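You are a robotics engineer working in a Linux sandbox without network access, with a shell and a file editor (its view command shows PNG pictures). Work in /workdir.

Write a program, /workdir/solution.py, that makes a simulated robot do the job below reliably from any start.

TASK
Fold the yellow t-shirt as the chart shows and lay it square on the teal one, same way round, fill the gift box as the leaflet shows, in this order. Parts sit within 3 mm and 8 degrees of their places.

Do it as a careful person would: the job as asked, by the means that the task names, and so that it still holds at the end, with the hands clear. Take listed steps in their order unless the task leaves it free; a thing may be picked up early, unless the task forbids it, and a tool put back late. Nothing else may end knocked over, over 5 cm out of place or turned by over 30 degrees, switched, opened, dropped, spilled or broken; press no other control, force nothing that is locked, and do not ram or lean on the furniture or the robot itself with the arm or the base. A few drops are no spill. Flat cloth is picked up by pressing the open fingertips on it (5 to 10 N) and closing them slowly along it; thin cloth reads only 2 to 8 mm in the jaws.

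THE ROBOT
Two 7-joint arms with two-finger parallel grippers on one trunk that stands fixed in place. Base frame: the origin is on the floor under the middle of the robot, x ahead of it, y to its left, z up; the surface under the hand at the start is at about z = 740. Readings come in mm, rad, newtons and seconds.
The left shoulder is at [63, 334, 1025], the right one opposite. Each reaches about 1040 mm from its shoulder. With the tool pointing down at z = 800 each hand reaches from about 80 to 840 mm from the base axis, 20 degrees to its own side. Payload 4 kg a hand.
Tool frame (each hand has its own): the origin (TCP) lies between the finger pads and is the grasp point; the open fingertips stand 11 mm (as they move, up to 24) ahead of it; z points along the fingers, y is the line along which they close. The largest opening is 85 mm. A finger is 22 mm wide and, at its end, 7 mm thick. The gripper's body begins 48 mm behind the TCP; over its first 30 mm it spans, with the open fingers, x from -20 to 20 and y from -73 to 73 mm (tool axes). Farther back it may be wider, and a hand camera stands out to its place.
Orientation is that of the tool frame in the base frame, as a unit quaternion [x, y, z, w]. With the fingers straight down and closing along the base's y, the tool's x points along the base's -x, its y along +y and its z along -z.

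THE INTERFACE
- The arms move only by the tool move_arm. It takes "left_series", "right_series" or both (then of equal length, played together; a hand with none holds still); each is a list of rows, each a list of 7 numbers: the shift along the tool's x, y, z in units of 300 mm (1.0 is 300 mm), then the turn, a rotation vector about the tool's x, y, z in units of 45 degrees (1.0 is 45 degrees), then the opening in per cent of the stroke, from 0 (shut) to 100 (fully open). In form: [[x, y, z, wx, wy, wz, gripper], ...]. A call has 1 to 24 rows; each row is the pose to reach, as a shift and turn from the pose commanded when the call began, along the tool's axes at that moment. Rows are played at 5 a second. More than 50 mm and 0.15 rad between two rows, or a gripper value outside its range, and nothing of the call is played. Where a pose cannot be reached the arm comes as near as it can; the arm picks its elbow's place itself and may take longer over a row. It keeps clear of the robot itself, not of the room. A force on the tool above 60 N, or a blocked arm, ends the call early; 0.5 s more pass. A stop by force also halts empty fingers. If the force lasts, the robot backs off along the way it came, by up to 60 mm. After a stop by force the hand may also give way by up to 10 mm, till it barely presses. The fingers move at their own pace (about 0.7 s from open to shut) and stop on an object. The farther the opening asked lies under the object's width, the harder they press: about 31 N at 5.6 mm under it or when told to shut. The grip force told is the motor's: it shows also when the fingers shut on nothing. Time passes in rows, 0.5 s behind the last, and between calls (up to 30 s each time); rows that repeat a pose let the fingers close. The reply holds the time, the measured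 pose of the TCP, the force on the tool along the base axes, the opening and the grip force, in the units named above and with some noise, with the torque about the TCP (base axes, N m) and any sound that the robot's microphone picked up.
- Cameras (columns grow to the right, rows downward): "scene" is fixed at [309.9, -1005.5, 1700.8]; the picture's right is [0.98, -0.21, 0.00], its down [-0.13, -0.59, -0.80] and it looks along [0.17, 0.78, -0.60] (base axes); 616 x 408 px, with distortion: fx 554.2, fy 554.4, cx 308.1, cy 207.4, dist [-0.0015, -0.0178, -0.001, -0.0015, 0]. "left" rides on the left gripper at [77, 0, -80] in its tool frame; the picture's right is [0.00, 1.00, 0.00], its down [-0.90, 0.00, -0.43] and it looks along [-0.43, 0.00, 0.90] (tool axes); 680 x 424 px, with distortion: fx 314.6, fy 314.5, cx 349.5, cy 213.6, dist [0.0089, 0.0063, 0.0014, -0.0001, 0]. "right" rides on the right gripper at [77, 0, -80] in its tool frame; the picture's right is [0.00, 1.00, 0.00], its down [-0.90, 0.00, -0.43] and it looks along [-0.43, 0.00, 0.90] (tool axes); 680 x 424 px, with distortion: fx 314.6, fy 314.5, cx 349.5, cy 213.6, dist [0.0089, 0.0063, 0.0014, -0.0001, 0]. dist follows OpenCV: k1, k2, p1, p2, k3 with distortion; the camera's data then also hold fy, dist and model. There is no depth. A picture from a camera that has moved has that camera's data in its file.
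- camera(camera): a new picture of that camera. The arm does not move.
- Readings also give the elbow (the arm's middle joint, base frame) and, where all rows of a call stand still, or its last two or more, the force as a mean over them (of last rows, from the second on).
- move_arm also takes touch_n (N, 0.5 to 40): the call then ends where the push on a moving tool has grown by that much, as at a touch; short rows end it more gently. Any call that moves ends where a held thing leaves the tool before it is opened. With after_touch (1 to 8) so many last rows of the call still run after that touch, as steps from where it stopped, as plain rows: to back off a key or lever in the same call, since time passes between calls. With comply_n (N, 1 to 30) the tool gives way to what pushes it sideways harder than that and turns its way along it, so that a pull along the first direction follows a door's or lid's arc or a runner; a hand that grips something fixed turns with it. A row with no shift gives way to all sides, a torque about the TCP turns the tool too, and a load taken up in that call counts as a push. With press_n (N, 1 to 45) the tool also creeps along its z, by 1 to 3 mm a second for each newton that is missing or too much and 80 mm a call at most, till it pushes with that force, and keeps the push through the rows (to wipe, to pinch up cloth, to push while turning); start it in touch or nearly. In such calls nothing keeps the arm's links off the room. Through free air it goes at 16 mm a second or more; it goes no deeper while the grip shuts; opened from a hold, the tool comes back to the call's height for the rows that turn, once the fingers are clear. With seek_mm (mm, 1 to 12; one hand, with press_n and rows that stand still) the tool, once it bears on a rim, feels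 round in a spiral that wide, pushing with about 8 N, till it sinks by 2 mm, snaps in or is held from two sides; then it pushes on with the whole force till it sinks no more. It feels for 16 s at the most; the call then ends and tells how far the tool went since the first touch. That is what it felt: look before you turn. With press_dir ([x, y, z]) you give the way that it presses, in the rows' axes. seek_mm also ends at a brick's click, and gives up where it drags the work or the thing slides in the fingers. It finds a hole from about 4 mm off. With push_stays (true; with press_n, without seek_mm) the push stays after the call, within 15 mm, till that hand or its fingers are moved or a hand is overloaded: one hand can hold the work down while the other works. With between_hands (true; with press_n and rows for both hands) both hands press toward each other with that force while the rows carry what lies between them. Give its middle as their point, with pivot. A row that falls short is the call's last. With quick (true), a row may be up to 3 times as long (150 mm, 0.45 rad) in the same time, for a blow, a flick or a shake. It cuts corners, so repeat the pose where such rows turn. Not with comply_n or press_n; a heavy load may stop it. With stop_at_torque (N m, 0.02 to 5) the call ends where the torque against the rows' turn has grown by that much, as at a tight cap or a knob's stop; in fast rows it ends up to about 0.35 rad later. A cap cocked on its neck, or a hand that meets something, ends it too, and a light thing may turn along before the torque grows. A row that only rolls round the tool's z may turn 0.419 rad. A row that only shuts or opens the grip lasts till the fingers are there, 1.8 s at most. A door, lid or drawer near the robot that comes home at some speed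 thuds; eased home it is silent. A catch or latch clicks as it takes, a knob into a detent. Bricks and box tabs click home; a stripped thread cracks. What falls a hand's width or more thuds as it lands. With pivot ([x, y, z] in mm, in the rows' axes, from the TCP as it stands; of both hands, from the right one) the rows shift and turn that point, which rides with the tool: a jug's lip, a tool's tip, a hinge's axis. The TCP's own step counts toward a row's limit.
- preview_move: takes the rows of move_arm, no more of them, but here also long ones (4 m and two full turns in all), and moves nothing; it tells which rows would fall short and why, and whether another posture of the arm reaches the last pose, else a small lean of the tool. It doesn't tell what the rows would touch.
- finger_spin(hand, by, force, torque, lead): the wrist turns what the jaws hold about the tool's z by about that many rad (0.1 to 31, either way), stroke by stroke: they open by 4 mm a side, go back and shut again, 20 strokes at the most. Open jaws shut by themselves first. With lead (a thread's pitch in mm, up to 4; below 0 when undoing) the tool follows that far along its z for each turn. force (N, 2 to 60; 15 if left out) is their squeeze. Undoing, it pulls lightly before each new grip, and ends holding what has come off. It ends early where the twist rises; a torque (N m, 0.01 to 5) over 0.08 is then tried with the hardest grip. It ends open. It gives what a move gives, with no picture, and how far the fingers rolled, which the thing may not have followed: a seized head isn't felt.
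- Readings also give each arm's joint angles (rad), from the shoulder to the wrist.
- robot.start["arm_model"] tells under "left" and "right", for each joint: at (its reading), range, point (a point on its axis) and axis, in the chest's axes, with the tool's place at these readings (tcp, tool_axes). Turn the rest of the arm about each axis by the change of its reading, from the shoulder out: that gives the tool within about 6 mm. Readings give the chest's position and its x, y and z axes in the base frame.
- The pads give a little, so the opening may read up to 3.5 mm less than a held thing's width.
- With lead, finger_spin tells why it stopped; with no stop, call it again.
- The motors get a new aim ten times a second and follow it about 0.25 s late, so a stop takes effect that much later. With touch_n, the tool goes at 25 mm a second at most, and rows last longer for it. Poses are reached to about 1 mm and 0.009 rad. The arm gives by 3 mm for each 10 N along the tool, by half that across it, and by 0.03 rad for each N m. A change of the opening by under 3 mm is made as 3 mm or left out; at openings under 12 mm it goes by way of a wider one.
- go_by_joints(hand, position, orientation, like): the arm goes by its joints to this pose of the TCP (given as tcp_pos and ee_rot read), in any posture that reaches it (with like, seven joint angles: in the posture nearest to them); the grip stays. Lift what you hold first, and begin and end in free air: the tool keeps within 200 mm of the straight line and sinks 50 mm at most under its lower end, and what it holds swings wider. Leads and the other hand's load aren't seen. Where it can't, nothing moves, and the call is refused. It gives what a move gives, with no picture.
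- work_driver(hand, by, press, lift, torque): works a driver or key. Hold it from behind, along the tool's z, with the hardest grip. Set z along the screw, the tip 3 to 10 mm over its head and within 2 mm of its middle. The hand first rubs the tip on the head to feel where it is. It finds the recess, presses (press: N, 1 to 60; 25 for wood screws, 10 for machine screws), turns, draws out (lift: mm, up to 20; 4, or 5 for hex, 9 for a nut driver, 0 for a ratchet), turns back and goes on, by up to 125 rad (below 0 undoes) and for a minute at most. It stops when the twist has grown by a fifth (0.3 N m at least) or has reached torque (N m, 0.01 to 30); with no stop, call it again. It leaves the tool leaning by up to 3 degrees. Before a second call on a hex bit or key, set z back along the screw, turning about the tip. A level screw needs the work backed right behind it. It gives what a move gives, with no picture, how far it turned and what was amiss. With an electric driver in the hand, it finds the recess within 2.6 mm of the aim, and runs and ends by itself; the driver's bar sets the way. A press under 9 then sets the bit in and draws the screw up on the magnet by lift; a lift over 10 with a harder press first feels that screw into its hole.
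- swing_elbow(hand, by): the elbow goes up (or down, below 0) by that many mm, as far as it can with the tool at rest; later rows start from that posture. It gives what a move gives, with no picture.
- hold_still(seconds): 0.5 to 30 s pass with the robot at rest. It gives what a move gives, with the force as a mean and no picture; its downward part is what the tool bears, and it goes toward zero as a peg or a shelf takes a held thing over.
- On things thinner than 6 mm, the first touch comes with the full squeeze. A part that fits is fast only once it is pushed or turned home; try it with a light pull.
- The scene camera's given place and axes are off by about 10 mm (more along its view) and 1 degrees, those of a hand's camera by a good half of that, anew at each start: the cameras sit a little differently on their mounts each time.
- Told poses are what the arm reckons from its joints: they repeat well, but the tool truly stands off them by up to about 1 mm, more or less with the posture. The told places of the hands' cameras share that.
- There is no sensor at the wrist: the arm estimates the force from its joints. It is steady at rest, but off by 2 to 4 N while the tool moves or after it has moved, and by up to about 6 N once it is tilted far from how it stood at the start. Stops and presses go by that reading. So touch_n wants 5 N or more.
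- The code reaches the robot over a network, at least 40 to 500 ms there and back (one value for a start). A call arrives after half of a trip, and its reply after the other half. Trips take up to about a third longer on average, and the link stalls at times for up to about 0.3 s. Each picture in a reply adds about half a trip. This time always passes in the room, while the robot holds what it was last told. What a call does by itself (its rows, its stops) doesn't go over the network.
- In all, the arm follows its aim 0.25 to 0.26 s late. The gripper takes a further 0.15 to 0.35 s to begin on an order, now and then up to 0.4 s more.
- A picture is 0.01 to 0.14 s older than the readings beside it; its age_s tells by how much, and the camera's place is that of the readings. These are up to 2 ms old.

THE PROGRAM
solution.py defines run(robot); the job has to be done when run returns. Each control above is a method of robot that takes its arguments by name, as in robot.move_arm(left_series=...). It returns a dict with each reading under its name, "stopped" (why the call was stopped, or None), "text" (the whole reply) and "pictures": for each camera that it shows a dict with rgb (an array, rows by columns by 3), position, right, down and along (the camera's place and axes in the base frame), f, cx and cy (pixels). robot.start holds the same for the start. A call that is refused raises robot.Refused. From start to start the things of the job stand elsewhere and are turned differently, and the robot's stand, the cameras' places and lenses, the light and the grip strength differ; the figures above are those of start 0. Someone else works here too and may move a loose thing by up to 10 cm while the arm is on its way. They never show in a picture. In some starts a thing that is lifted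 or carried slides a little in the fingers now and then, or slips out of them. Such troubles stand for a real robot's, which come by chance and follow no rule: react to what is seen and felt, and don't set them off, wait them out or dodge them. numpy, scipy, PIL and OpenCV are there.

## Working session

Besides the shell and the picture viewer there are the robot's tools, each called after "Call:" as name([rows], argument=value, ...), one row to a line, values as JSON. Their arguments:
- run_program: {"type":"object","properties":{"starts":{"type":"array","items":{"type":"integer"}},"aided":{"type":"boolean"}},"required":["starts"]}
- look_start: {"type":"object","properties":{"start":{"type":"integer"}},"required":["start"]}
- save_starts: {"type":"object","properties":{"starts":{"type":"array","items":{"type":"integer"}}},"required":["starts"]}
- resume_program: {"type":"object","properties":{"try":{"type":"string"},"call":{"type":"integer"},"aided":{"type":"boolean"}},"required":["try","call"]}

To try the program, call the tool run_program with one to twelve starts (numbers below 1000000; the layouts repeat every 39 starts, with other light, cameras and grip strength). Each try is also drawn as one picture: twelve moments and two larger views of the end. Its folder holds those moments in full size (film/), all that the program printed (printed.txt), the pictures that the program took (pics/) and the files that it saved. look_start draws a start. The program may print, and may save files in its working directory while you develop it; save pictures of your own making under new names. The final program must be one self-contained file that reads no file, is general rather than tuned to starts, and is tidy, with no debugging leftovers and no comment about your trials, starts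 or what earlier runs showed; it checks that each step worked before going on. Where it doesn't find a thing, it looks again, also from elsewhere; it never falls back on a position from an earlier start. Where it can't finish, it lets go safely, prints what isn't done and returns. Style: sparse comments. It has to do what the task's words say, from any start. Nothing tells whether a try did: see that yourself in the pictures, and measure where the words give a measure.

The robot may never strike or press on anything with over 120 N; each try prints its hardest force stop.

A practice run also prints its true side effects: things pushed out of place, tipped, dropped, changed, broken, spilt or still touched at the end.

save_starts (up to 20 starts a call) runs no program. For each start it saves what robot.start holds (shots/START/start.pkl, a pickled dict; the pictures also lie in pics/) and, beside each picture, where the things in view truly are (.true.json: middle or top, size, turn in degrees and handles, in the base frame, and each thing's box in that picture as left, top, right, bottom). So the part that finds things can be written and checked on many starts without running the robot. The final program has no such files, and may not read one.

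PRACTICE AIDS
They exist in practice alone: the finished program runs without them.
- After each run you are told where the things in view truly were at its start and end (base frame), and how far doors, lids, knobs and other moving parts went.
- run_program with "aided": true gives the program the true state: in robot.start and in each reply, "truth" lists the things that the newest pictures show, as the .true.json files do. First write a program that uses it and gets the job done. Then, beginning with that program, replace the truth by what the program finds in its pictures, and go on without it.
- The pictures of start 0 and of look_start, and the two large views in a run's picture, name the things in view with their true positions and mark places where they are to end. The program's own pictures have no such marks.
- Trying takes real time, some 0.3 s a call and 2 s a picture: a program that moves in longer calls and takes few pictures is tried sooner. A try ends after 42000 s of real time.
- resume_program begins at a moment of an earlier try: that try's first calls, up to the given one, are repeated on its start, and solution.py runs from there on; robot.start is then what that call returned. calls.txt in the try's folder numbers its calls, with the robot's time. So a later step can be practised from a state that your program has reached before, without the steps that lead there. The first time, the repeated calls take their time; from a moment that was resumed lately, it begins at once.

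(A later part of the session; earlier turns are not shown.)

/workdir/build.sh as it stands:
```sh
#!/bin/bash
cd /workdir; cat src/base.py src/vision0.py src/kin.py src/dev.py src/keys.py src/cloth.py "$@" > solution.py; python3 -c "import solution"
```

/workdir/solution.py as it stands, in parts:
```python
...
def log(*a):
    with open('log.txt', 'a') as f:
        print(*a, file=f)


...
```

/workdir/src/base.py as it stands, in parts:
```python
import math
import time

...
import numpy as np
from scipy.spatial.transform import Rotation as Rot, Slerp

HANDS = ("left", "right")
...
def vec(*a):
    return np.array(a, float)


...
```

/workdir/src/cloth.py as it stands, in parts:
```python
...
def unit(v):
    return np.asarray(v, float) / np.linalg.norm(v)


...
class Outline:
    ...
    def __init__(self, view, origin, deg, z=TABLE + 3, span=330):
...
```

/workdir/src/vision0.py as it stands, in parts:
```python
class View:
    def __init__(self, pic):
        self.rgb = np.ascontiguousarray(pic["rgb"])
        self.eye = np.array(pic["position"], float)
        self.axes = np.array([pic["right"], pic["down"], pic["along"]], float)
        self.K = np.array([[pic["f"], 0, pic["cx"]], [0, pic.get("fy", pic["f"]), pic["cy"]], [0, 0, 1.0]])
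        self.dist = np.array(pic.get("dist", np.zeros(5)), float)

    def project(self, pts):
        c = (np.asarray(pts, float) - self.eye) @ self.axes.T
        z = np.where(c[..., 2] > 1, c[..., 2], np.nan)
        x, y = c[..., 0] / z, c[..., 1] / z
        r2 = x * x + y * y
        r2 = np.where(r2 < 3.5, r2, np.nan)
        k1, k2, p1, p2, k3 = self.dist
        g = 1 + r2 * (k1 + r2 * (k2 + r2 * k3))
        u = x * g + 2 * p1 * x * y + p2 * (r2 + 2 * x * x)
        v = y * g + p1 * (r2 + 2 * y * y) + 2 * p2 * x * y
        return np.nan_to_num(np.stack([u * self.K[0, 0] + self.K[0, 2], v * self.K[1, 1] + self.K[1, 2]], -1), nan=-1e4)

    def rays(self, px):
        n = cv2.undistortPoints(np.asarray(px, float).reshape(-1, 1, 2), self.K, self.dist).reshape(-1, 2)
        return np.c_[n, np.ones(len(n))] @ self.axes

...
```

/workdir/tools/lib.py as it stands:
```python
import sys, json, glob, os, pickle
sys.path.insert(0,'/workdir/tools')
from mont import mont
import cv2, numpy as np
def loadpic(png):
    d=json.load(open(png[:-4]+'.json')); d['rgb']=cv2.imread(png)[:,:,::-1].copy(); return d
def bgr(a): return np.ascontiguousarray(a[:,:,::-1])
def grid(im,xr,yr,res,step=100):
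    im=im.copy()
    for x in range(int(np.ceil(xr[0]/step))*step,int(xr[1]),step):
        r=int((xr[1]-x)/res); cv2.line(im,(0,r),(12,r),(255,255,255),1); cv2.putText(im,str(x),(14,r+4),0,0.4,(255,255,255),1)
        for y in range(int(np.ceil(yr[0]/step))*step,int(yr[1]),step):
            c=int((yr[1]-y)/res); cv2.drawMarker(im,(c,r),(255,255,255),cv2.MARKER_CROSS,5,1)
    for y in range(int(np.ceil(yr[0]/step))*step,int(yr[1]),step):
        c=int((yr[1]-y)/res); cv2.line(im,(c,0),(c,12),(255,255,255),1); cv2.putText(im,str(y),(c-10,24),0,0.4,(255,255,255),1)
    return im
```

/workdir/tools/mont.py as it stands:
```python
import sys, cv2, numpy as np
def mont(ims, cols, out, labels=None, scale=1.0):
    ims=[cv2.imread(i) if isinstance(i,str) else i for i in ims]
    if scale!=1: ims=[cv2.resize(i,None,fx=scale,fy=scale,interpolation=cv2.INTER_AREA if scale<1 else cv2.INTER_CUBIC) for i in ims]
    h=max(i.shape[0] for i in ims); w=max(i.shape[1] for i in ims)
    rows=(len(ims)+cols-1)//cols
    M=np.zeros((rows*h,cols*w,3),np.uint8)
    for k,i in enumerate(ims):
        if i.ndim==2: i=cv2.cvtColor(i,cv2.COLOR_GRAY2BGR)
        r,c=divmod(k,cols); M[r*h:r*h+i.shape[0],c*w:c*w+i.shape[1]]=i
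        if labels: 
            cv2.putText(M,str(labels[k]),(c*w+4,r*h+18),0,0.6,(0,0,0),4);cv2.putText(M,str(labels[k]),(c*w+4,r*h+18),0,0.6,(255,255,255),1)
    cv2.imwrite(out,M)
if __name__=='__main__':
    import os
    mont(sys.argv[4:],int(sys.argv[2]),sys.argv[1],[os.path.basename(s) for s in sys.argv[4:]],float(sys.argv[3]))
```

View /workdir/view/a.png

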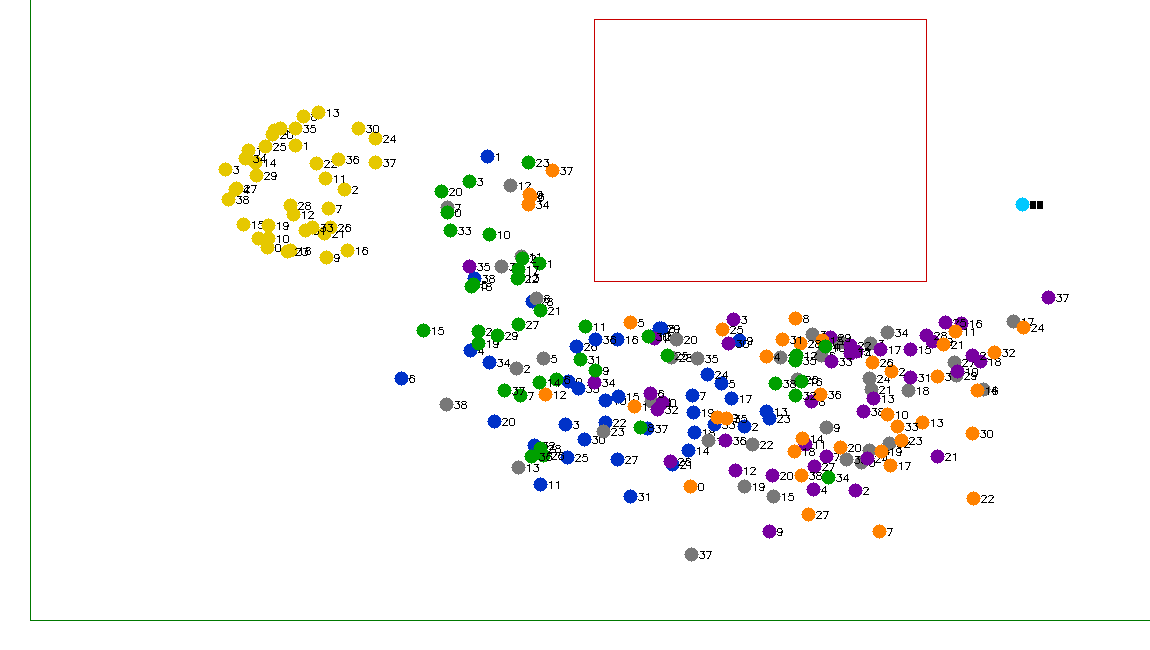

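Call:
run_program(starts=[0,3,9,11,16,22,26,31], aided=true)

```text
start 0: the program ran to its end; ended at 93 s after 54 calls; force stops 0; side effects: none; picture: runs/014_start0/film.png
truly, at the start (base frame, mm): yellow t-shirt middle [623.0, 363.0, 761.0], its own corners (two of the hem, then the upper outer ends) [[588.0, 358.0, 751.0], [614.0, 366.0, 741.0], [649.0, 314.0, 741.0], [543.0, 419.0, 741.0]], the middle of its top edge [657.0, 413.0, 743.0], 22% lying open; small glasses case middle [489.0, 62.0, 759.0], turned 80.0 degrees; strap tin middle [408.0, -231.0, 757.0], turned 86.0 degrees; lens mist bottle middle [468.0, -32.0, 783.0], turned -149.0 degrees; sun stick middle [384.0, -60.0, 771.0], turned 2.0 degrees; wipes box middle [658.0, 183.0, 770.0], turned -71.0 degrees; folded teal t-shirt middle [717.0, -75.0, 754.0], turned -90.0 degrees; gift box middle [720.0, -130.0, 754.0], turned -90.0 degrees
truly, at the end (base frame, mm): yellow t-shirt middle [623.0, 363.0, 761.0], its own corners (two of the hem, then the upper outer ends) [[588.0, 358.0, 751.0], [614.0, 366.0, 741.0], [649.0, 314.0, 741.0], [543.0, 419.0, 741.0]], the middle of its top edge [657.0, 413.0, 743.0], 22% lying open; small glasses case middle [489.0, 62.0, 759.0], turned 80.0 degrees; strap tin middle [408.0, -231.0, 757.0], turned 86.0 degrees; lens mist bottle middle [468.0, -32.0, 783.0], turned -149.0 degrees; sun stick middle [384.0, -60.0, 771.0], turned 2.0 degrees; wipes box middle [658.0, 183.0, 770.0], turned -71.0 degrees; blue cloth middle [666.0, -392.0, 762.0], its own corners [[679.0, -445.0, 740.0], [778.0, -397.0, 740.0], [721.0, -446.0, 771.0], [630.0, -325.0, 740.0]], 20% lying open

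start 3: the program ran to its end; ended at 89 s after 54 calls; force stops 0; side effects: none; picture: runs/014_start3/film.png
truly, at the start (base frame, mm): yellow t-shirt middle [701.0, 305.0, 761.0], its own corners (two of the hem, then the upper outer ends) [[668.0, 290.0, 750.0], [691.0, 305.0, 741.0], [738.0, 264.0, 741.0], [609.0, 338.0, 741.0]], the middle of its top edge [720.0, 362.0, 743.0], 22% lying open; small glasses case middle [446.0, -35.0, 759.0], turned -37.0 degrees; strap tin middle [527.0, -340.0, 757.0], turned 36.0 degrees; lens mist bottle middle [551.0, -203.0, 783.0], turned -74.0 degrees; sun stick middle [494.0, -407.0, 771.0], turned -70.0 degrees; wipes box middle [689.0, 61.0, 770.0], turned -51.0 degrees; blue cloth middle [666.0, -492.0, 762.0], its own corners [[679.0, -545.0, 740.0], [778.0, -497.0, 740.0], [721.0, -546.0, 771.0], [630.0, -425.0, 740.0]], 20% lying open; gift box middle [720.0, -230.0, 754.0], turned -90.0 degrees
truly, at the end (base frame, mm): yellow t-shirt middle [701.0, 305.0, 761.0], its own corners (two of the hem, then the upper outer ends) [[668.0, 290.0, 750.0], [691.0, 305.0, 741.0], [738.0, 264.0, 741.0], [609.0, 338.0, 741.0]], the middle of its top edge [720.0, 362.0, 743.0], 22% lying open; small glasses case middle [446.0, -35.0, 759.0], turned -37.0 degrees; strap tin middle [527.0, -340.0, 757.0], turned 36.0 degrees; lens mist bottle middle [551.0, -203.0, 783.0], turned -74.0 degrees; sun stick middle [494.0, -407.0, 771.0], turned -70.0 degrees; wipes box middle [689.0, 61.0, 770.0], turned -51.0 degrees; blue cloth middle [666.0, -492.0, 762.0], its own corners [[679.0, -545.0, 740.0], [778.0, -497.0, 740.0], [721.0, -546.0, 771.0], [630.0, -425.0, 740.0]], 20% lying open; gift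 box middle [720.0, -230.0, 754.0], turned -90.0 degrees

start 9: the program ran to its end; ended at 94 s after 54 calls; force stops 0; side effects: none; picture: runs/014_start9/film.png
truly, at the start (base frame, mm): yellow t-shirt middle [613.0, 354.0, 761.0], its own corners (two of the hem, then the upper outer ends) [[578.0, 365.0, 750.0], [606.0, 361.0, 741.0], [613.0, 298.0, 741.0], [566.0, 440.0, 741.0]], the middle of its top edge [665.0, 383.0, 743.0], 23% lying open; small glasses case middle [530.0, -59.0, 759.0], turned 7.0 degrees; strap tin middle [443.0, -146.0, 757.0], turned 14.0 degrees; lens mist bottle middle [339.0, -89.0, 783.0], turned -43.0 degrees; sun stick middle [676.0, 151.0, 771.0], turned -54.0 degrees; wipes box middle [500.0, 85.0, 770.0], turned 8.0 degrees; blue cloth middle [666.0, -342.0, 762.0], its own corners [[679.0, -395.0, 740.0], [778.0, -347.0, 740.0], [721.0, -396.0, 771.0], [630.0, -275.0, 740.0]], 20% lying open; gift box middle [720.0, -80.0, 754.0], turned -90.0 degrees; folded teal t-shirt middle [717.0, -25.0, 754.0], turned -90.0 degrees
truly, at the end (base frame, mm): yellow t-shirt middle [613.0, 354.0, 761.0], its own corners (two of the hem, then the upper outer ends) [[578.0, 365.0, 750.0], [606.0, 361.0, 741.0], [613.0, 298.0, 741.0], [566.0, 440.0, 741.0]], the middle of its top edge [665.0, 383.0, 743.0], 23% lying open; small glasses case middle [530.0, -59.0, 759.0], turned 7.0 degrees; strap tin middle [443.0, -146.0, 757.0], turned 14.0 degrees; lens mist bottle middle [339.0, -89.0, 783.0], turned -43.0 degrees; sun stick middle [676.0, 151.0, 771.0], turned -54.0 degrees; wipes box middle [500.0, 85.0, 770.0], turned 8.0 degrees; blue cloth middle [666.0, -342.0, 762.0], its own corners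 [[679.0, -395.0, 740.0], [778.0, -347.0, 740.0], [721.0, -396.0, 771.0], [630.0, -275.0, 740.0]], 20% lying open

start 11: the program ran to its end; ended at 89 s after 54 calls; force stops 0; side effects: none; picture: runs/014_start11/film.png
truly, at the start (base frame, mm): yellow t-shirt middle [642.0, 255.0, 761.0], its own corners (two of the hem, then the upper outer ends) [[607.0, 266.0, 751.0], [635.0, 262.0, 741.0], [642.0, 199.0, 741.0], [595.0, 341.0, 741.0]], the middle of its top edge [694.0, 284.0, 743.0], 23% lying open; small glasses case middle [336.0, 40.0, 759.0], turned -170.0 degrees; strap tin middle [564.0, 59.0, 757.0], turned -154.0 degrees; lens mist bottle middle [376.0, -225.0, 783.0], turned -38.0 degrees; sun stick middle [489.0, -375.0, 771.0], turned -119.0 degrees; wipes box middle [494.0, -5.0, 770.0], turned 90.0 degrees; blue cloth middle [616.0, -442.0, 762.0], its own corners [[629.0, -495.0, 740.0], [728.0, -447.0, 740.0], [671.0, -496.0, 771.0], [580.0, -375.0, 740.0]], 20% lying open; gift box middle [670.0, -180.0, 754.0], turned -90.0 degrees; folded teal t-shirt middle [667.0, -125.0, 754.0], turned -90.0 degrees
truly, at the end (base frame, mm): yellow t-shirt middle [642.0, 255.0, 761.0], its own corners (two of the hem, then the upper outer ends) [[607.0, 266.0, 751.0], [635.0, 262.0, 741.0], [642.0, 199.0, 741.0], [595.0, 341.0, 741.0]], the middle of its top edge [694.0, 284.0, 743.0], 23% lying open; small glasses case middle [336.0, 40.0, 759.0], turned -170.0 degrees; strap tin middle [564.0, 59.0, 757.0], turned -154.0 degrees; lens mist bottle middle [376.0, -225.0, 783.0], turned -38.0 degrees; sun stick middle [489.0, -375.0, 771.0], turned -119.0 degrees; wipes box middle [494.0, -5.0, 770.0], turned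 90.0 degrees; blue cloth middle [616.0, -442.0, 762.0], its own corners [[629.0, -495.0, 740.0], [728.0, -447.0, 740.0], [671.0, -496.0, 771.0], [580.0, -375.0, 740.0]], 20% lying open; gift box middle [670.0, -180.0, 754.0], turned -90.0 degrees

start 16: the program ran to its end; ended at 88 s after 54 calls; force stops 0; side effects: none; picture: runs/014_start16/film.png
truly, at the start (base frame, mm): yellow t-shirt middle [570.0, 333.0, 761.0], its own corners (two of the hem, then the upper outer ends) [[534.0, 329.0, 751.0], [561.0, 336.0, 741.0], [593.0, 282.0, 741.0], [492.0, 393.0, 741.0]], the middle of its top edge [606.0, 381.0, 743.0], 22% lying open; small glasses case middle [481.0, 63.0, 759.0], turned -2.0 degrees; strap tin middle [380.0, -28.0, 757.0], turned -139.0 degrees; lens mist bottle middle [497.0, -281.0, 783.0], turned 100.0 degrees; sun stick middle [430.0, -297.0, 771.0], turned -106.0 degrees; wipes box middle [439.0, -121.0, 770.0], turned -151.0 degrees; folded teal t-shirt middle [667.0, -25.0, 754.0], turned -90.0 degrees; blue cloth middle [616.0, -342.0, 762.0], its own corners [[629.0, -395.0, 740.0], [728.0, -347.0, 740.0], [671.0, -396.0, 771.0], [580.0, -275.0, 740.0]], 20% lying open; gift box middle [670.0, -80.0, 754.0], turned -90.0 degrees
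truly, at the end (base frame, mm): yellow t-shirt middle [570.0, 333.0, 761.0], its own corners (two of the hem, then the upper outer ends) [[534.0, 329.0, 751.0], [561.0, 336.0, 741.0], [593.0, 282.0, 741.0], [492.0, 393.0, 741.0]], the middle of its top edge [606.0, 381.0, 743.0], 22% lying open; small glasses case middle [481.0, 63.0, 759.0], turned -2.0 degrees; strap tin middle [380.0, -28.0, 757.0], turned -139.0 degrees; lens mist bottle middle [497.0, -281.0, 783.0], turned 100.0 degrees; sun stick middle [430.0, -297.0, 771.0], turned -106.0 degrees; wipes box middle [439.0, -121.0, 770.0], turned -151.0 degrees; blue cloth middle [616.0, -342.0, 762.0], its own corners [[629.0, -395.0, 740.0], [728.0, -347.0, 740.0], [671.0, -396.0, 771.0], [580.0, -275.0, 740.0]], 20% lying open

start 22: the program ran to its end; ended at 109 s after 54 calls; force stops 0; side effects: none; picture: runs/014_start22/film.png
truly, at the start (base frame, mm): yellow t-shirt middle [707.0, 314.0, 761.0], its own corners (two of the hem, then the upper outer ends) [[672.0, 309.0, 751.0], [698.0, 317.0, 741.0], [733.0, 265.0, 741.0], [627.0, 370.0, 741.0]], the middle of its top edge [741.0, 364.0, 743.0], 23% lying open; small glasses case middle [448.0, 25.0, 759.0], turned 70.0 degrees; strap tin middle [426.0, -122.0, 757.0], turned -6.0 degrees; lens mist bottle middle [525.0, -220.0, 783.0], turned 161.0 degrees; sun stick middle [372.0, -343.0, 771.0], turned 103.0 degrees; wipes box middle [592.0, 113.0, 770.0], turned -37.0 degrees
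truly, at the end (base frame, mm): yellow t-shirt middle [707.0, 314.0, 761.0], its own corners (two of the hem, then the upper outer ends) [[672.0, 309.0, 751.0], [698.0, 317.0, 741.0], [733.0, 265.0, 741.0], [627.0, 370.0, 741.0]], the middle of its top edge [741.0, 364.0, 743.0], 23% lying open; small glasses case middle [448.0, 25.0, 759.0], turned 70.0 degrees; strap tin middle [426.0, -122.0, 757.0], turned -6.0 degrees; lens mist bottle middle [525.0, -220.0, 783.0], turned 161.0 degrees; sun stick middle [372.0, -343.0, 771.0], turned 103.0 degrees; wipes box middle [592.0, 113.0, 770.0], turned -37.0 degrees; blue cloth middle [666.0, -392.0, 762.0], its own corners [[679.0, -445.0, 740.0], [778.0, -397.0, 740.0], [721.0, -446.0, 771.0], [630.0, -325.0, 740.0]], 20% lying open

start 26: the program ran to its end; ended at 96 s after 54 calls; force stops 0; side effects: none; picture: runs/014_start26/film.png
truly, at the start (base frame, mm): yellow t-shirt middle [593.0, 250.0, 761.0], its own corners (two of the hem, then the upper outer ends) [[558.0, 247.0, 750.0], [584.0, 254.0, 741.0], [615.0, 199.0, 741.0], [518.0, 312.0, 741.0]], the middle of its top edge [631.0, 297.0, 743.0], 23% lying open; small glasses case middle [474.0, 4.0, 759.0], turned 9.0 degrees; strap tin middle [441.0, -217.0, 757.0], turned 93.0 degrees; lens mist bottle middle [359.0, -90.0, 783.0], turned 38.0 degrees; sun stick middle [458.0, -292.0, 771.0], turned -107.0 degrees; wipes box middle [365.0, 37.0, 770.0], turned 138.0 degrees; folded teal t-shirt middle [667.0, -125.0, 754.0], turned -90.0 degrees; gift box middle [670.0, -180.0, 754.0], turned -90.0 degrees; blue cloth middle [616.0, -442.0, 762.0], its own corners [[629.0, -495.0, 740.0], [728.0, -447.0, 740.0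], [671.0, -496.0, 771.0], [580.0, -375.0, 740.0]], 20% lying open
truly, at the end (base frame, mm): yellow t-shirt middle [593.0, 250.0, 761.0], its own corners (two of the hem, then the upper outer ends) [[558.0, 247.0, 750.0], [584.0, 254.0, 741.0], [615.0, 199.0, 741.0], [518.0, 312.0, 741.0]], the middle of its top edge [631.0, 297.0, 743.0], 23% lying open; small glasses case middle [474.0, 4.0, 759.0], turned 9.0 degrees; strap tin middle [441.0, -217.0, 757.0], turned 93.0 degrees; lens mist bottle middle [359.0, -90.0, 783.0], turned 38.0 degrees; sun stick middle [458.0, -292.0, 771.0], turned -107.0 degrees; wipes box middle [365.0, 37.0, 770.0], turned 138.0 degrees; gift box middle [670.0, -180.0, 754.0], turned -90.0 degrees

start 31: the program ran to its end; ended at 104 s after 54 calls; force stops 0; side effects: none; picture: runs/014_start31/film.png
truly, at the start (base frame, mm): yellow t-shirt middle [640.0, 325.0, 761.0], its own corners (two of the hem, then the upper outer ends) [[605.0, 331.0, 750.0], [632.0, 331.0, 741.0], [649.0, 270.0, 741.0], [582.0, 404.0, 741.0]], the middle of its top edge [688.0, 362.0, 743.0], 23% lying open; small glasses case middle [374.0, 0.0, 759.0], turned -169.0 degrees; strap tin middle [469.0, -21.0, 757.0], turned 175.0 degrees; lens mist bottle middle [493.0, -280.0, 783.0], turned 17.0 degrees; sun stick middle [531.0, -152.0, 771.0], turned -82.0 degrees; wipes box middle [511.0, 50.0, 770.0], turned 100.0 degrees; gift box middle [720.0, -130.0, 754.0], turned -90.0 degrees; blue cloth middle [666.0, -392.0, 762.0], its own corners [[679.0, -445.0, 740.0], [778.0, -397.0, 740.0], [721.0, -446.0, 771.0], [630.0, -325.0, 740.0]], 20% lying open; folded teal t-shirt middle [717.0, -75.0, 754.0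], turned -90.0 degrees
truly, at the end (base frame, mm): yellow t-shirt middle [640.0, 325.0, 761.0], its own corners (two of the hem, then the upper outer ends) [[605.0, 331.0, 750.0], [632.0, 331.0, 741.0], [649.0, 270.0, 741.0], [582.0, 404.0, 741.0]], the middle of its top edge [688.0, 362.0, 743.0], 23% lying open; small glasses case middle [374.0, 0.0, 759.0], turned -169.0 degrees; strap tin middle [469.0, -21.0, 757.0], turned 175.0 degrees; lens mist bottle middle [493.0, -280.0, 783.0], turned 17.0 degrees; sun stick middle [531.0, -152.0, 771.0], turned -82.0 degrees; wipes box middle [511.0, 50.0, 770.0], turned 100.0 degrees
```

```bash
cd /workdir; rm -f view/a.png; grep -h -v '^PIC' runs/014_start0/log.txt | cut -c1-600; grep -h SHORT runs/014*/log.txt | cut -c1-200 | head; ls runs/014_start0/pics/*.png | wc -l; python3 -c "
import json;print(json.load(open('runs/014_start0/pics/'+sorted(__import__('os').listdir('runs/014_start0/pics'))[8])))"; python3 tools/mont.py view/a.png 5 0.45 $(ls runs/014_start9/pics/*.png | tail -n +4)
```

```text
SHORT None ['right hand out of reach, approached as far as the arm can: row 7 (row 7: joint 4, 6 at its end (1 is at the shoulder); short by 6.0 mm and 0.035 rad)']
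SHORT None ['right hand out of reach, approached as far as the arm can: row 1 (row 1: joint 4, 6 at its end (1 is at the shoulder); short by 18.0 mm and 0.122 rad)']
dict_keys(['stopped', 'text', 'right hand would fall short', 'truth', 'pictures']) right hand would fall short: row 1 (row 1: joint 4 at its end (1 is at the shoulder); short by 536.0 mm and 0.0 rad; no clear posture reaches the last pose from here)
every row is in reach
right hand would fall short: row 2 (row 2: joint 6 at its end (1 is at the shoulder); short by 197.0 mm and 0.0 rad; no clear posture reaches the last pose from here)
SHORT None ['right hand out of reach, approached as far as the arm can: row 7 (row 7: joint 4, 6 at its end (1 is at the shoulder); short by 6.0 mm and 0.035 rad)']
SHORT None ['right hand out of reach, approached as far as the arm can: row 1 (row 1: joint 4, 6 at its end (1 is at the shoulder); short by 18.0 mm and 0.122 rad)']
SHORT None ['right hand out of reach, approached as far as the arm can: row 6 (row 6: joint 4 at its end (1 is at the shoulder); short by 9.0 mm and 0.052 rad)']
SHORT None ['right hand out of reach, approached as far as the arm can: row 1 (row 1: joint 4 at its end (1 is at the shoulder); short by 17.0 mm and 0.122 rad)']
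SHORT None ['right hand out of reach, approached as far as the arm can: row 1 (row 1: joint 4 at its end (1 is at the shoulder); short by 18.0 mm and 0.122 rad)']
SHORT None ['left hand out of reach, approached as far as the arm can: row 10 (row 10: joint 4 at its end (1 is at the shoulder); short by 12.0 mm and 0.07 rad)']
SHORT None ["right hand out of reach, approached as far as the arm can: row 3 (row 3: the arm would meet the robot's body; short by 8.0 mm and 0.052 rad)"]
SHORT None ["right hand out of reach, approached as far as the arm can: row 1 (row 1: the arm would meet the robot's body; short by 18.0 mm and 0.122 rad)"]
SHORT None ["right hand out of reach, approached as far as the arm can: row 1 (row 1: the arm would meet the robot's body; short by 16.0 mm and 0.14 rad)"]
SHORT None ['left hand out of reach, approached as far as the arm can: row 8 (row 8: joint 4 at its end (1 is at the shoulder); short by 14.0 mm and 0.087 rad)']
25
{'position': [449.5, -249.8, 1380.1], 'right': [0.0039, -1.0, -0.0014], 'down': [-0.9844, -0.004, 0.1758], 'along': [-0.1758, 0.0007, -0.9844], 'f': 314.6, 'cx': 349.5, 'cy': 213.6, 'fy': 314.5, 'dist': [0.0089, 0.0063, 0.0014, -0.0001, 0], 'model': 'radial', 'age_s': 0.017}
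```

View /workdir/view/a.png

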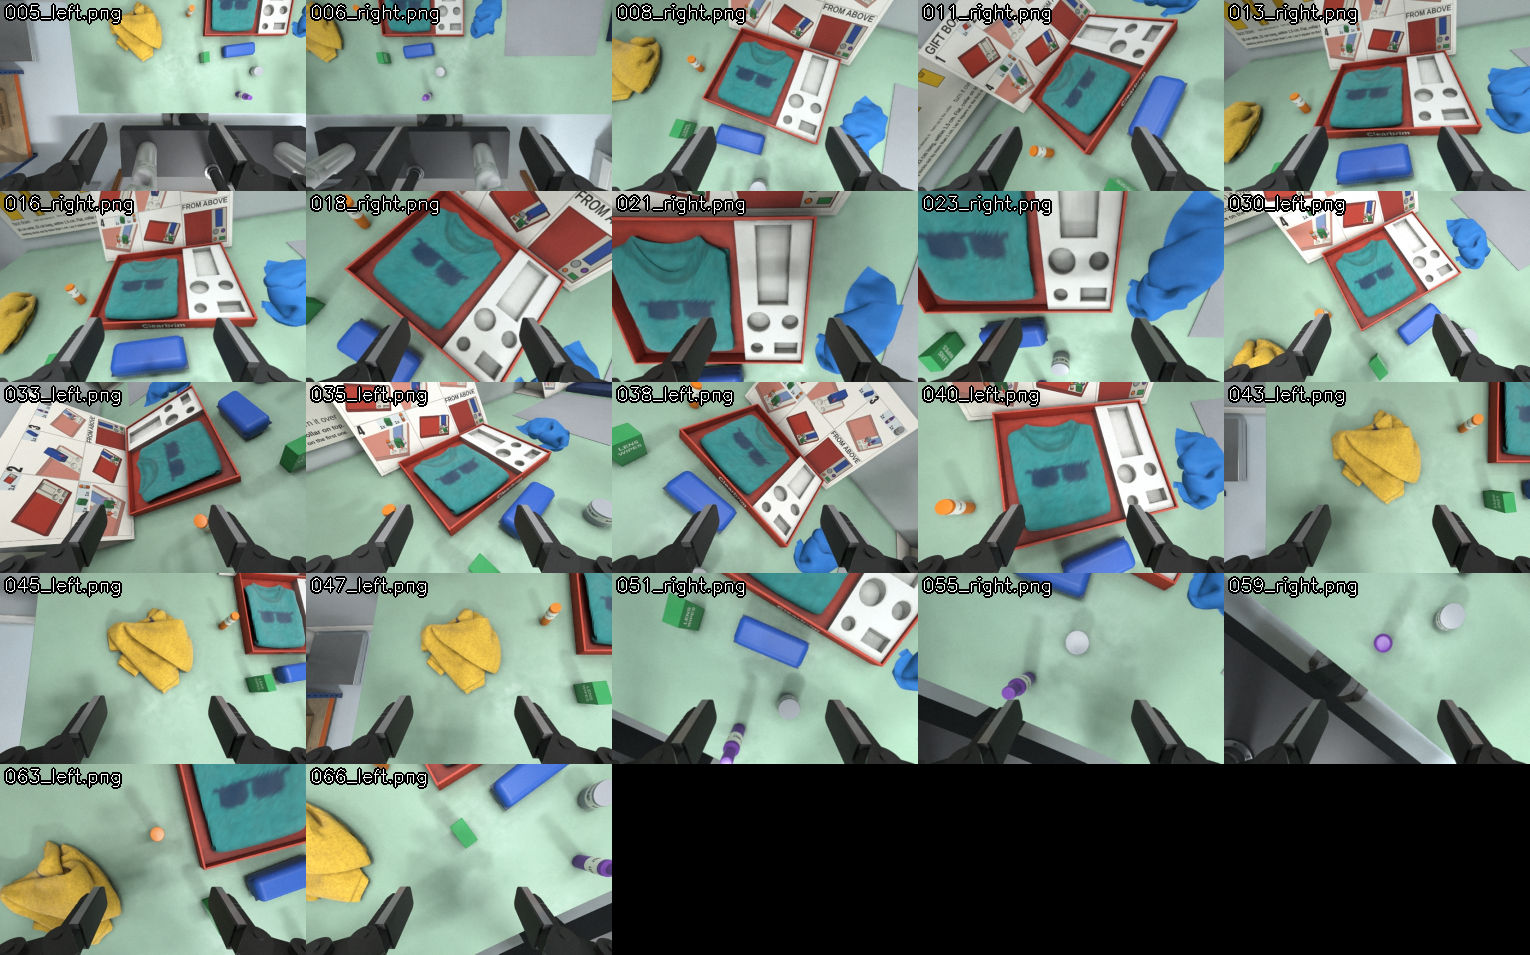

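```bash
cd /workdir; cat > src/calib.py <<'E'


def shifted(view, fix):
    """Place and axes of a camera that sits off its told mount by fix (rotation, then shift, in its own axes)."""
    return view.told_eye + fix[3:] @ view.told_axes, Rot.from_rotvec(fix[:3]).as_matrix().T @ view.told_axes


def mount_error(views):
    """How a hand's camera sits off its told mount, from features that several pictures share; None if too few do."""
    sift, found = cv2.SIFT_create(1500, contrastThreshold=0.02), []
    for v in views:
        grey = cv2.cvtColor(v.rgb, cv2.COLOR_RGB2GRAY)
        keys, marks = sift.detectAndCompute(grey, v.clear())
        px = np.array([k.pt for k in keys]) - 0.25
        found.append((v.rays(px) @ v.axes.T, np.sqrt(marks / marks.sum(1, keepdims=True))))
    pairs = []
    for i, j in itertools.combinations(range(len(views)), 2):
        best = cv2.BFMatcher().knnMatch(found[i][1], found[j][1], k=2)
        m = np.array([(a.queryIdx, a.trainIdx) for a, b in best if a.distance < 0.75 * b.distance]).reshape(-1, 2)
        pairs.append((i, j, found[i][0][m[:, 0]], found[j][0][m[:, 1]]))

    def gaps(fix):
        cams, out = [shifted(v, fix) for v in views], []
        for i, j, a, b in pairs:
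            base = unit(cams[j][0] - cams[i][0])
            p, q = a @ cams[i][1], b @ cams[j][1]
            na, nb = np.cross(base, q) @ cams[i][1].T, np.cross(base, p) @ cams[j][1].T
            out.append(np.sum(na * a, 1) / np.sqrt(np.sum(na[:, :2] ** 2 + nb[:, :2] ** 2, 1)))
        return np.concatenate(out) * views[0].K[0, 0]

    fix, spread = np.zeros(6), vec(0.01, 0.01, 0.01, 5, 5, 5)
    for scale in (3, 1, 0.3):
        fix = least_squares(lambda f: np.r_[gaps(f), 0.3 * f / spread], fix, loss="cauchy", f_scale=scale, x_scale=spread).x
    good = np.abs(gaps(fix)) < 0.6
    log("mount", np.round(np.r_[np.degrees(fix[:3]), fix[3:]], 2), good.sum(), len(good), np.median(np.abs(gaps(fix))).round(2))
    return fix if good.sum() > 80 else None
E
python3 - <<'E'
s=open('src/vision0.py').read()
s=s.replace('''    def __init__(self, pic):
        self.rgb = np.ascontiguousarray(pic["rgb"])
        self.eye = np.array(pic["position"], float)
        self.axes = np.array([pic["right"], pic["down"], pic["along"]], float)
''','''    def __init__(self, pic, fix=np.zeros(6)):
        self.rgb = np.ascontiguousarray(pic["rgb"])
        self.told_eye = np.array(pic["position"], float)
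        self.told_axes = np.array([pic["right"], pic["down"], pic["along"]], float)
        self.eye, self.axes = shifted(self, fix)
''')
s=s.replace('''    def project(self, pts):''','''    def clear(self):
        """Where the open fingers don't hide the view."""
        m = np.full(self.rgb.shape[:2], 255, np.uint8)
        for k in (1, -1):
            shape = vec((100, 35), (175, 35), (360, 190), (360, 230), (125, 230), (100, 100)) * (k, 1) + self.K[:2, 2]
            cv2.fillPoly(m, [shape.astype(np.int32)], 0)
        return m

    def project(self, pts):''')
open('src/vision0.py','w').write(s)
s=open('src/base.py').read()
s=s.replace("import math\n","import itertools\nimport math\n").replace("from scipy.spatial","from scipy.optimize import least_squares\nfrom scipy.spatial")
open('src/base.py','w').write(s)
E
sed -i 's#src/cloth.py#src/cloth.py src/calib.py#' build.sh; ./build.sh
cat > tools/d14.py <<'E'
import sys; sys.path.insert(0,'/workdir/tools'); sys.path.insert(0,'/workdir')
from lib import *
import solution as S
from solution import *
S.log=print
def pics(n,run='014'):
    d=f'/workdir/runs/{run}_start{n}'
    fs=sorted(glob.glob(d+'/pics/*.png'))[3:]
    tags=[l.split()[1:3] for l in open(d+'/log.txt') if l.startswith('PIC')]
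    return [(t,h,loadpic(f)) for (t,h),f in zip(tags,fs)], json.load(open(d+'/seen.json'))
N=[0,3,9,11,16,22,26,31]
E
python3 - <<'E'
import sys; sys.path.insert(0,'tools')
from d14 import *
F={}
for n in N:
    P,seen=pics(n)
    for h in HANDS:
        t=time.time()
        vs=[View(p) for t_,hh,p in P if hh==h and t_ in('cal',)]
        print(n,h,end=' '); F[n,h]=mount_error(vs)
        vs=[View(p) for t_,hh,p in P if hh==h]
        print('   all',end=' '); F[n,h,'all']=mount_error(vs)
pickle.dump(F,open('view/fix.pkl','wb'))
E
```

```text
0 left mount [ -0.15  -0.13   0.22  -4.97  -3.28 -11.76] 896 1276 0.27
   all mount [ -0.13  -0.17   0.08  -4.6   -3.17 -11.51] 1236 2214 0.45
0 right mount [-0.06  0.23 -0.09 -0.94  4.5  -0.23] 1415 1751 0.21
   all mount [-0.05  0.28 -0.13 -1.33  4.89 -1.84] 1629 2491 0.29
3 left mount [ 0.5  -0.05  1.05  1.96 -1.82  7.81] 654 1170 0.51
   all mount [ 0.56 -0.11  0.32  2.9  -0.67  3.88] 745 1754 0.82
3 right mount [ 0.76 -0.36 -0.56  3.86  4.67 -0.36] 3192 3711 0.12
   all mount [ 0.7  -0.31 -0.39  3.24  4.12 -1.6 ] 3391 4793 0.18
9 left mount [-0.73 -0.1  -0.54 -0.2  -0.22 -5.26] 724 1110 0.33
   all mount [-0.66 -0.04 -0.13 -1.07 -0.26 -1.99] 1215 2252 0.52
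9 right mount [-0.45 -0.72  0.04  0.63 -1.79  7.57] 1504 1979 0.23
   all mount [-0.44 -0.66  0.09  0.09 -1.62  7.54] 1664 2820 0.37
11 left mount [-0.22 -0.45  0.16 -0.98  0.03 -5.24] 744 1120 0.32
   all mount [-0.14 -0.47 -0.09 -0.68  0.68 -5.26] 977 1792 0.48
11 right mount [  -0.77   -1.23   -3.99   28.53   31.29 -159.41] 1617 2199 0.27
   all mount [ -0.7   -0.36  -0.4   -6.97  -1.97 -12.41] 1645 3171 0.57
16 left mount [-0.05  0.29 -0.9  -0.36 -0.67 14.83] 960 1315 0.23
   all mount [-0.08  0.4  -0.9  -0.85 -0.9  16.28] 1465 2280 0.32
16 right mount [-0.19 -0.35  0.43  3.06 -0.07 -3.89] 2352 2768 0.12
   all mount [-0.3  -0.37  0.5   3.05 -1.43 -0.21] 2581 3959 0.23
22 left mount [-0.33 -0.63  0.2  -2.57 -2.69  1.68] 816 1200 0.3
   all mount [-0.3  -0.66 -0.07 -2.19 -2.36  0.87] 1037 1845 0.46
22 right mount [ 0.05  0.08  0.38 -4.06 -8.09  2.79] 1568 2035 0.21
   all mount [ 0.06  0.01 -0.04 -2.82 -7.03 -1.39] 1724 2972 0.4
26 left mount [ 0.   -0.43 -0.41 -3.82 -3.12 -4.86] 851 1311 0.37
   all mount [ 0.02 -0.34 -0.01 -4.75 -3.28 -3.58] 1032 1851 0.49
26 right mount [ 0.05 -0.28  0.98 -4.3   0.54 14.74] 2901 3371 0.13
   all mount [ 0.08 -0.3   0.75 -2.41  3.41  5.32] 3090 4501 0.21
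31 left mount [ 0.14 -0.01  0.37  8.5  -3.1  -3.75] 815 1350 0.41
   all mount [ 0.16  0.04  0.6   7.87 -3.   -3.41] 1088 2037 0.53
31 right mount [0.16 0.14 0.27 3.44 4.76 0.95] 1312 1890 0.27
   all mount [-0.12 -0.02  0.2   4.52  1.32  9.26] 1411 2787 0.59
```

```bash
cd /workdir; rm -f view/a.png; python3 - <<'E'
import sys; sys.path.insert(0,'tools')
from d14 import *
ims=[]
for n in (9,3):
    P,seen=pics(n)
    p=[p for t,h,p in P if t=='tin'][0]
    im=bgr(p['rgb']).astype(np.float32)/255; im=(im**0.6*255).astype(np.uint8)
    for x0 in (110,400):
        ims.append(cv2.resize(im[245:395,x0:x0+185],None,fx=4,fy=4,interpolation=cv2.INTER_CUBIC))
    mount=np.array([[0,1,0],[-0.903,0,-0.43],[-0.43,0,0.903]])
    q=dict(p,position=[77,0,-80],right=mount[0],down=mount[1],along=mount[2]); v=View(q)
    for k,im,x0 in ((-1,ims[-2],110),(1,ims[-1],400)):
        for x in (-11,11):
            for y in (42.5,49.5):
                for z in (11,-26):
                    u=v.project([x,k*y,z]); cv2.circle(im,(int((u[0]-x0+.5)*4),int((u[1]-245+.5)*4)),3,(0,0,255),-1)
mont(ims,2,'view/a.png')
import re
l=[l for l in open('runs/014_start9/log.txt') if 'tin' in l][0]; a=eval('['+','.join(re.findall(r'\[.*?\]',l))+']')
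P,_=pics(9); p=[p for t,h,p in P if t=='tin'][0]; R=Rot.from_quat(a[1]); print(a,R.inv().apply(np.array(p['position'])-a[0]),R.inv().apply([p['right'],p['down'],p['along']]))
E
```

```text
[[395.0, -167.5, 922.3], [0.966, 0.22, 0.13, -0.029]] [ 7.64393953e+01 -5.95418579e-03 -8.06765072e+01] [[-7.83947415e-04  1.00006767e+00 -5.53805025e-04]
 [-9.02553266e-01 -9.48348089e-04 -4.30454682e-01]
 [-4.30354567e-01  1.89530340e-04  9.02589348e-01]]
```

View /workdir/view/a.png

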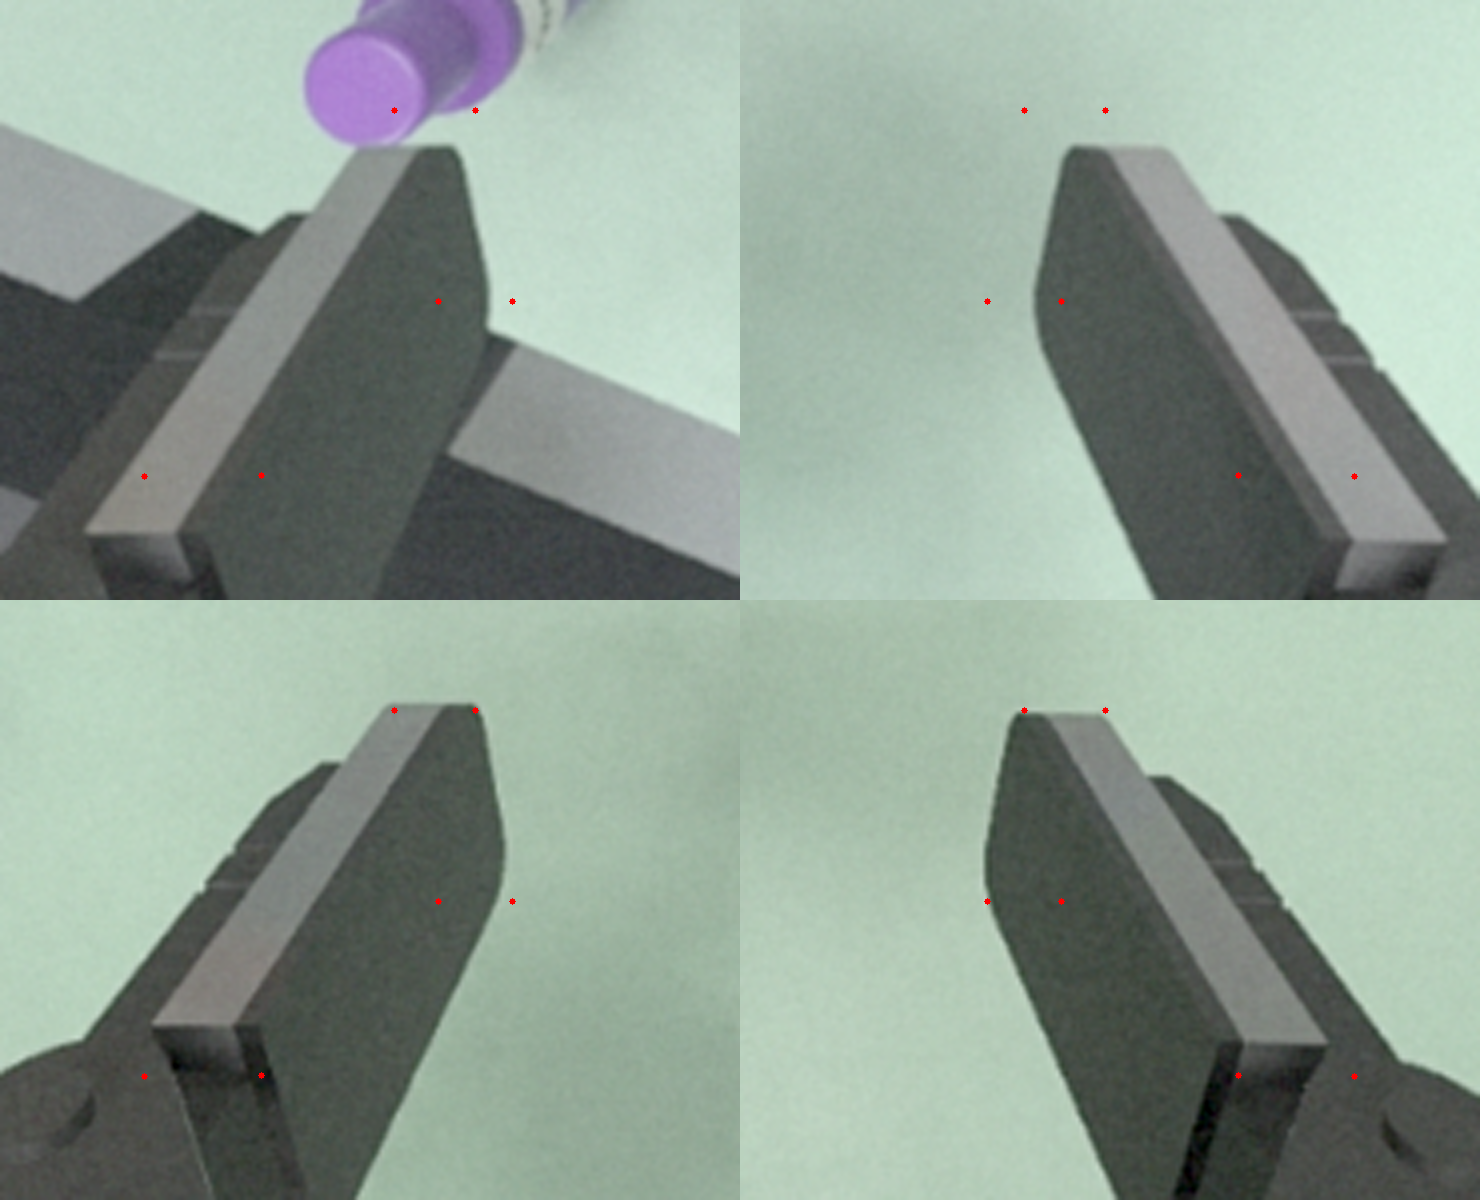

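```bash
cd /workdir; cat > tools/fing.py <<'E'
import sys; sys.path.insert(0,'/workdir/tools')
from d14 import *
from scipy.ndimage import map_coordinates
MOUNT=np.array([[0,1,0],[-0.9026,0,-0.4305],[-0.4305,0,0.9026]])
def segs(g):
    yi,yo,ys,zt,zb,xf,xb,zi=g
    return [((xf,45,zt),(xf,48.5,zt),(0,0,1),4),((7,yi,zi),(-5,yi,zi),(0,0,1),8),((xb,yi,3),(xb,yi,-18),(-1,0,0),12),
            ((xf,yo,-8),(xf,yo,-24),(0,-1,0),10),((xf,ys,6),(xf,ys,-24),(0,1,0),14),((xf,45,zb),(xf,48.5,zb),(0,0,1),5),((xf,yo,9),(xf,yo,4),(0,1,0),4)]
def model(g):
    P,D,Nn,I=[],[],[],[]
    for k in (1,-1):
        for i,(a,b,n,c) in enumerate(segs(g)):
            a,b,n=[np.array(v,float)*(1,k,1) for v in (a,b,n)]
            for f in np.linspace(0,1,c): P.append(a+(b-a)*f); D.append(unit(b-a)); Nn.append(n); I.append(i)
    return map(np.array,(P,D,Nn,I))
G0=np.array([42.5,49.5,43.7,11,-26.5,11,-11,11.])
def toolview(p):
    return View(dict(p,position=[76.5,0,-80.6],right=MOUNT[0],down=MOUNT[1],along=MOUNT[2]))
def fit(pl,g=G0):
    v=toolview(pl[0]); grey=np.median([cv2.cvtColor(p['rgb'],cv2.COLOR_RGB2GRAY) for p in pl],0).astype(np.float32)
    P,D,Nn,I=model(g)
    def proj(f,X=P):
        v.eye,v.axes=shifted(v,f); return v.project(X)
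    def normals(f):
        u=proj(f); d=proj(f,P+D)-u; n=d[:,::-1]*(1,-1); n/=np.linalg.norm(n,axis=1,keepdims=True)
        return n*np.sign(np.sum(n*(proj(f,P+Nn)-u),1))[:,None]
    n=normals(np.zeros(6))
    soft=cv2.GaussianBlur(np.log(grey+20),(0,0),2); gy,gx=np.gradient(soft)
    c=(P-v.told_eye)@v.told_axes.T
    T=np.array(list(itertools.product(np.arange(-12,12.1,.75),np.arange(-12,12.1,.75),np.arange(-24,24.1,1.5))))
    q=c[None]-T[:,None]; u=np.rint(q[...,0]/q[...,2]*v.K[0,0]+v.K[0,2]).astype(int).clip(0,679); w=np.rint(q[...,1]/q[...,2]*v.K[1,1]+v.K[1,2]).astype(int).clip(0,423)
    sc=np.minimum(gx[w,u]*n[:,0]+gy[w,u]*n[:,1],0.1).sum(1)
    f=np.r_[0,0,0,T[sc.argmax()]]
    sharp=cv2.GaussianBlur(grey,(0,0),0.8)
    for reach in (4,2.5,2):
        u=proj(f); n=normals(f); ts=np.arange(-reach-.5,reach+.51,.1)
        X=u[:,None]+n[:,None]*ts[:,None]
        prof=map_coordinates(sharp,[X[...,1],X[...,0]],order=3); d=prof[:,10:]-prof[:,:-10]
        hit=u+n*ts[5:-5][d.argmax(1)][:,None]; ok=d.max(1)>2
        res=lambda f: np.sum((proj(f)-hit)*n,1)*ok
        f=least_squares(lambda f: np.r_[res(f),0.2*f/vec(.01,.01,.01,5,5,10)],f,loss='cauchy',f_scale=.3,x_scale=[.01]*3+[3]*3).x
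    return f,res(f),(v,hit,n,ok)
if __name__=='__main__':
    F=pickle.load(open('/workdir/view/fix.pkl','rb')); data=[]
    for n in N:
        Pc,_=pics(n)
        for h in HANDS:
            f,r,d=fit([p for t,hh,p in Pc if hh==h]); data.append((f,d,F[n,h,'all']))
            pr=lambda f: np.round(np.r_[np.degrees(f[:3]),f[3:]],2)
            print(n,h,pr(f),pr(F[n,h,'all']),np.std(r).round(2),d[3].mean().round(2))
    pickle.dump(data,open('/workdir/view/fing.pkl','wb'))
E
python3 tools/fing.py
```

```text
0 left [ -0.34  -0.21  -0.06  -3.15  -4.01 -10.91] [ -0.13  -0.17   0.08  -4.6   -3.17 -11.51] 0.85 0.93
0 right [-0.21 -0.3   0.12  0.36  4.68 -0.35] [-0.05  0.28 -0.13 -1.33  4.89 -1.84] 0.89 0.95
3 left [ 0.44  0.11 -0.06  5.03 -1.19  6.93] [ 0.56 -0.11  0.32  2.9  -0.67  3.88] 0.93 0.92
3 right [ 0.49 -0.47 -0.49  1.28  2.39 -0.85] [ 0.7  -0.31 -0.39  3.24  4.12 -1.6 ] 0.88 0.94
9 left [-0.61 -0.05 -0.17 -0.26  0.11 -0.64] [-0.66 -0.04 -0.13 -1.07 -0.26 -1.99] 0.92 0.94
9 right [-0.46 -0.58  0.05  0.22 -0.86  7.73] [-0.44 -0.66  0.09  0.09 -1.62  7.54] 0.91 0.94
11 left [-0.1  -0.29 -0.07 -0.4   1.17 -3.24] [-0.14 -0.47 -0.09 -0.68  0.68 -5.26] 0.91 0.95
11 right [ -0.82   0.63   0.13  -5.51   3.04 -11.05] [ -0.7   -0.36  -0.4   -6.97  -1.97 -12.41] 0.81 0.93
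16 left [-0.04  0.53 -0.91  0.37 -0.97 17.35] [-0.08  0.4  -0.9  -0.85 -0.9  16.28] 0.9 0.88
16 right [-0.17 -0.69  0.58  5.47  1.7   3.36] [-0.3  -0.37  0.5   3.05 -1.43 -0.21] 0.86 0.92
22 left [-0.09 -0.61  0.03 -1.52 -2.13  2.34] [-0.3  -0.66 -0.07 -2.19 -2.36  0.87] 0.91 0.93
22 right [ 0.27  0.03 -0.23 -2.95 -5.97 -0.66] [ 0.06  0.01 -0.04 -2.82 -7.03 -1.39] 0.97 0.96
26 left [ 0.12 -0.44  0.07 -3.26 -3.26 -3.3 ] [ 0.02 -0.34 -0.01 -4.75 -3.28 -3.58] 0.91 0.94
26 right [ 0.14 -0.23  0.69 -3.58  4.36  5.83] [ 0.08 -0.3   0.75 -2.41  3.41  5.32] 0.93 0.92
31 left [ 0.37  0.13  0.68  8.51 -2.8  -2.77] [ 0.16  0.04  0.6   7.87 -3.   -3.41] 0.9 0.93
31 right [-0.4   0.07  0.37  2.07 -0.51  8.76] [-0.12 -0.02  0.2   4.52  1.32  9.26] 0.97 0.94
```

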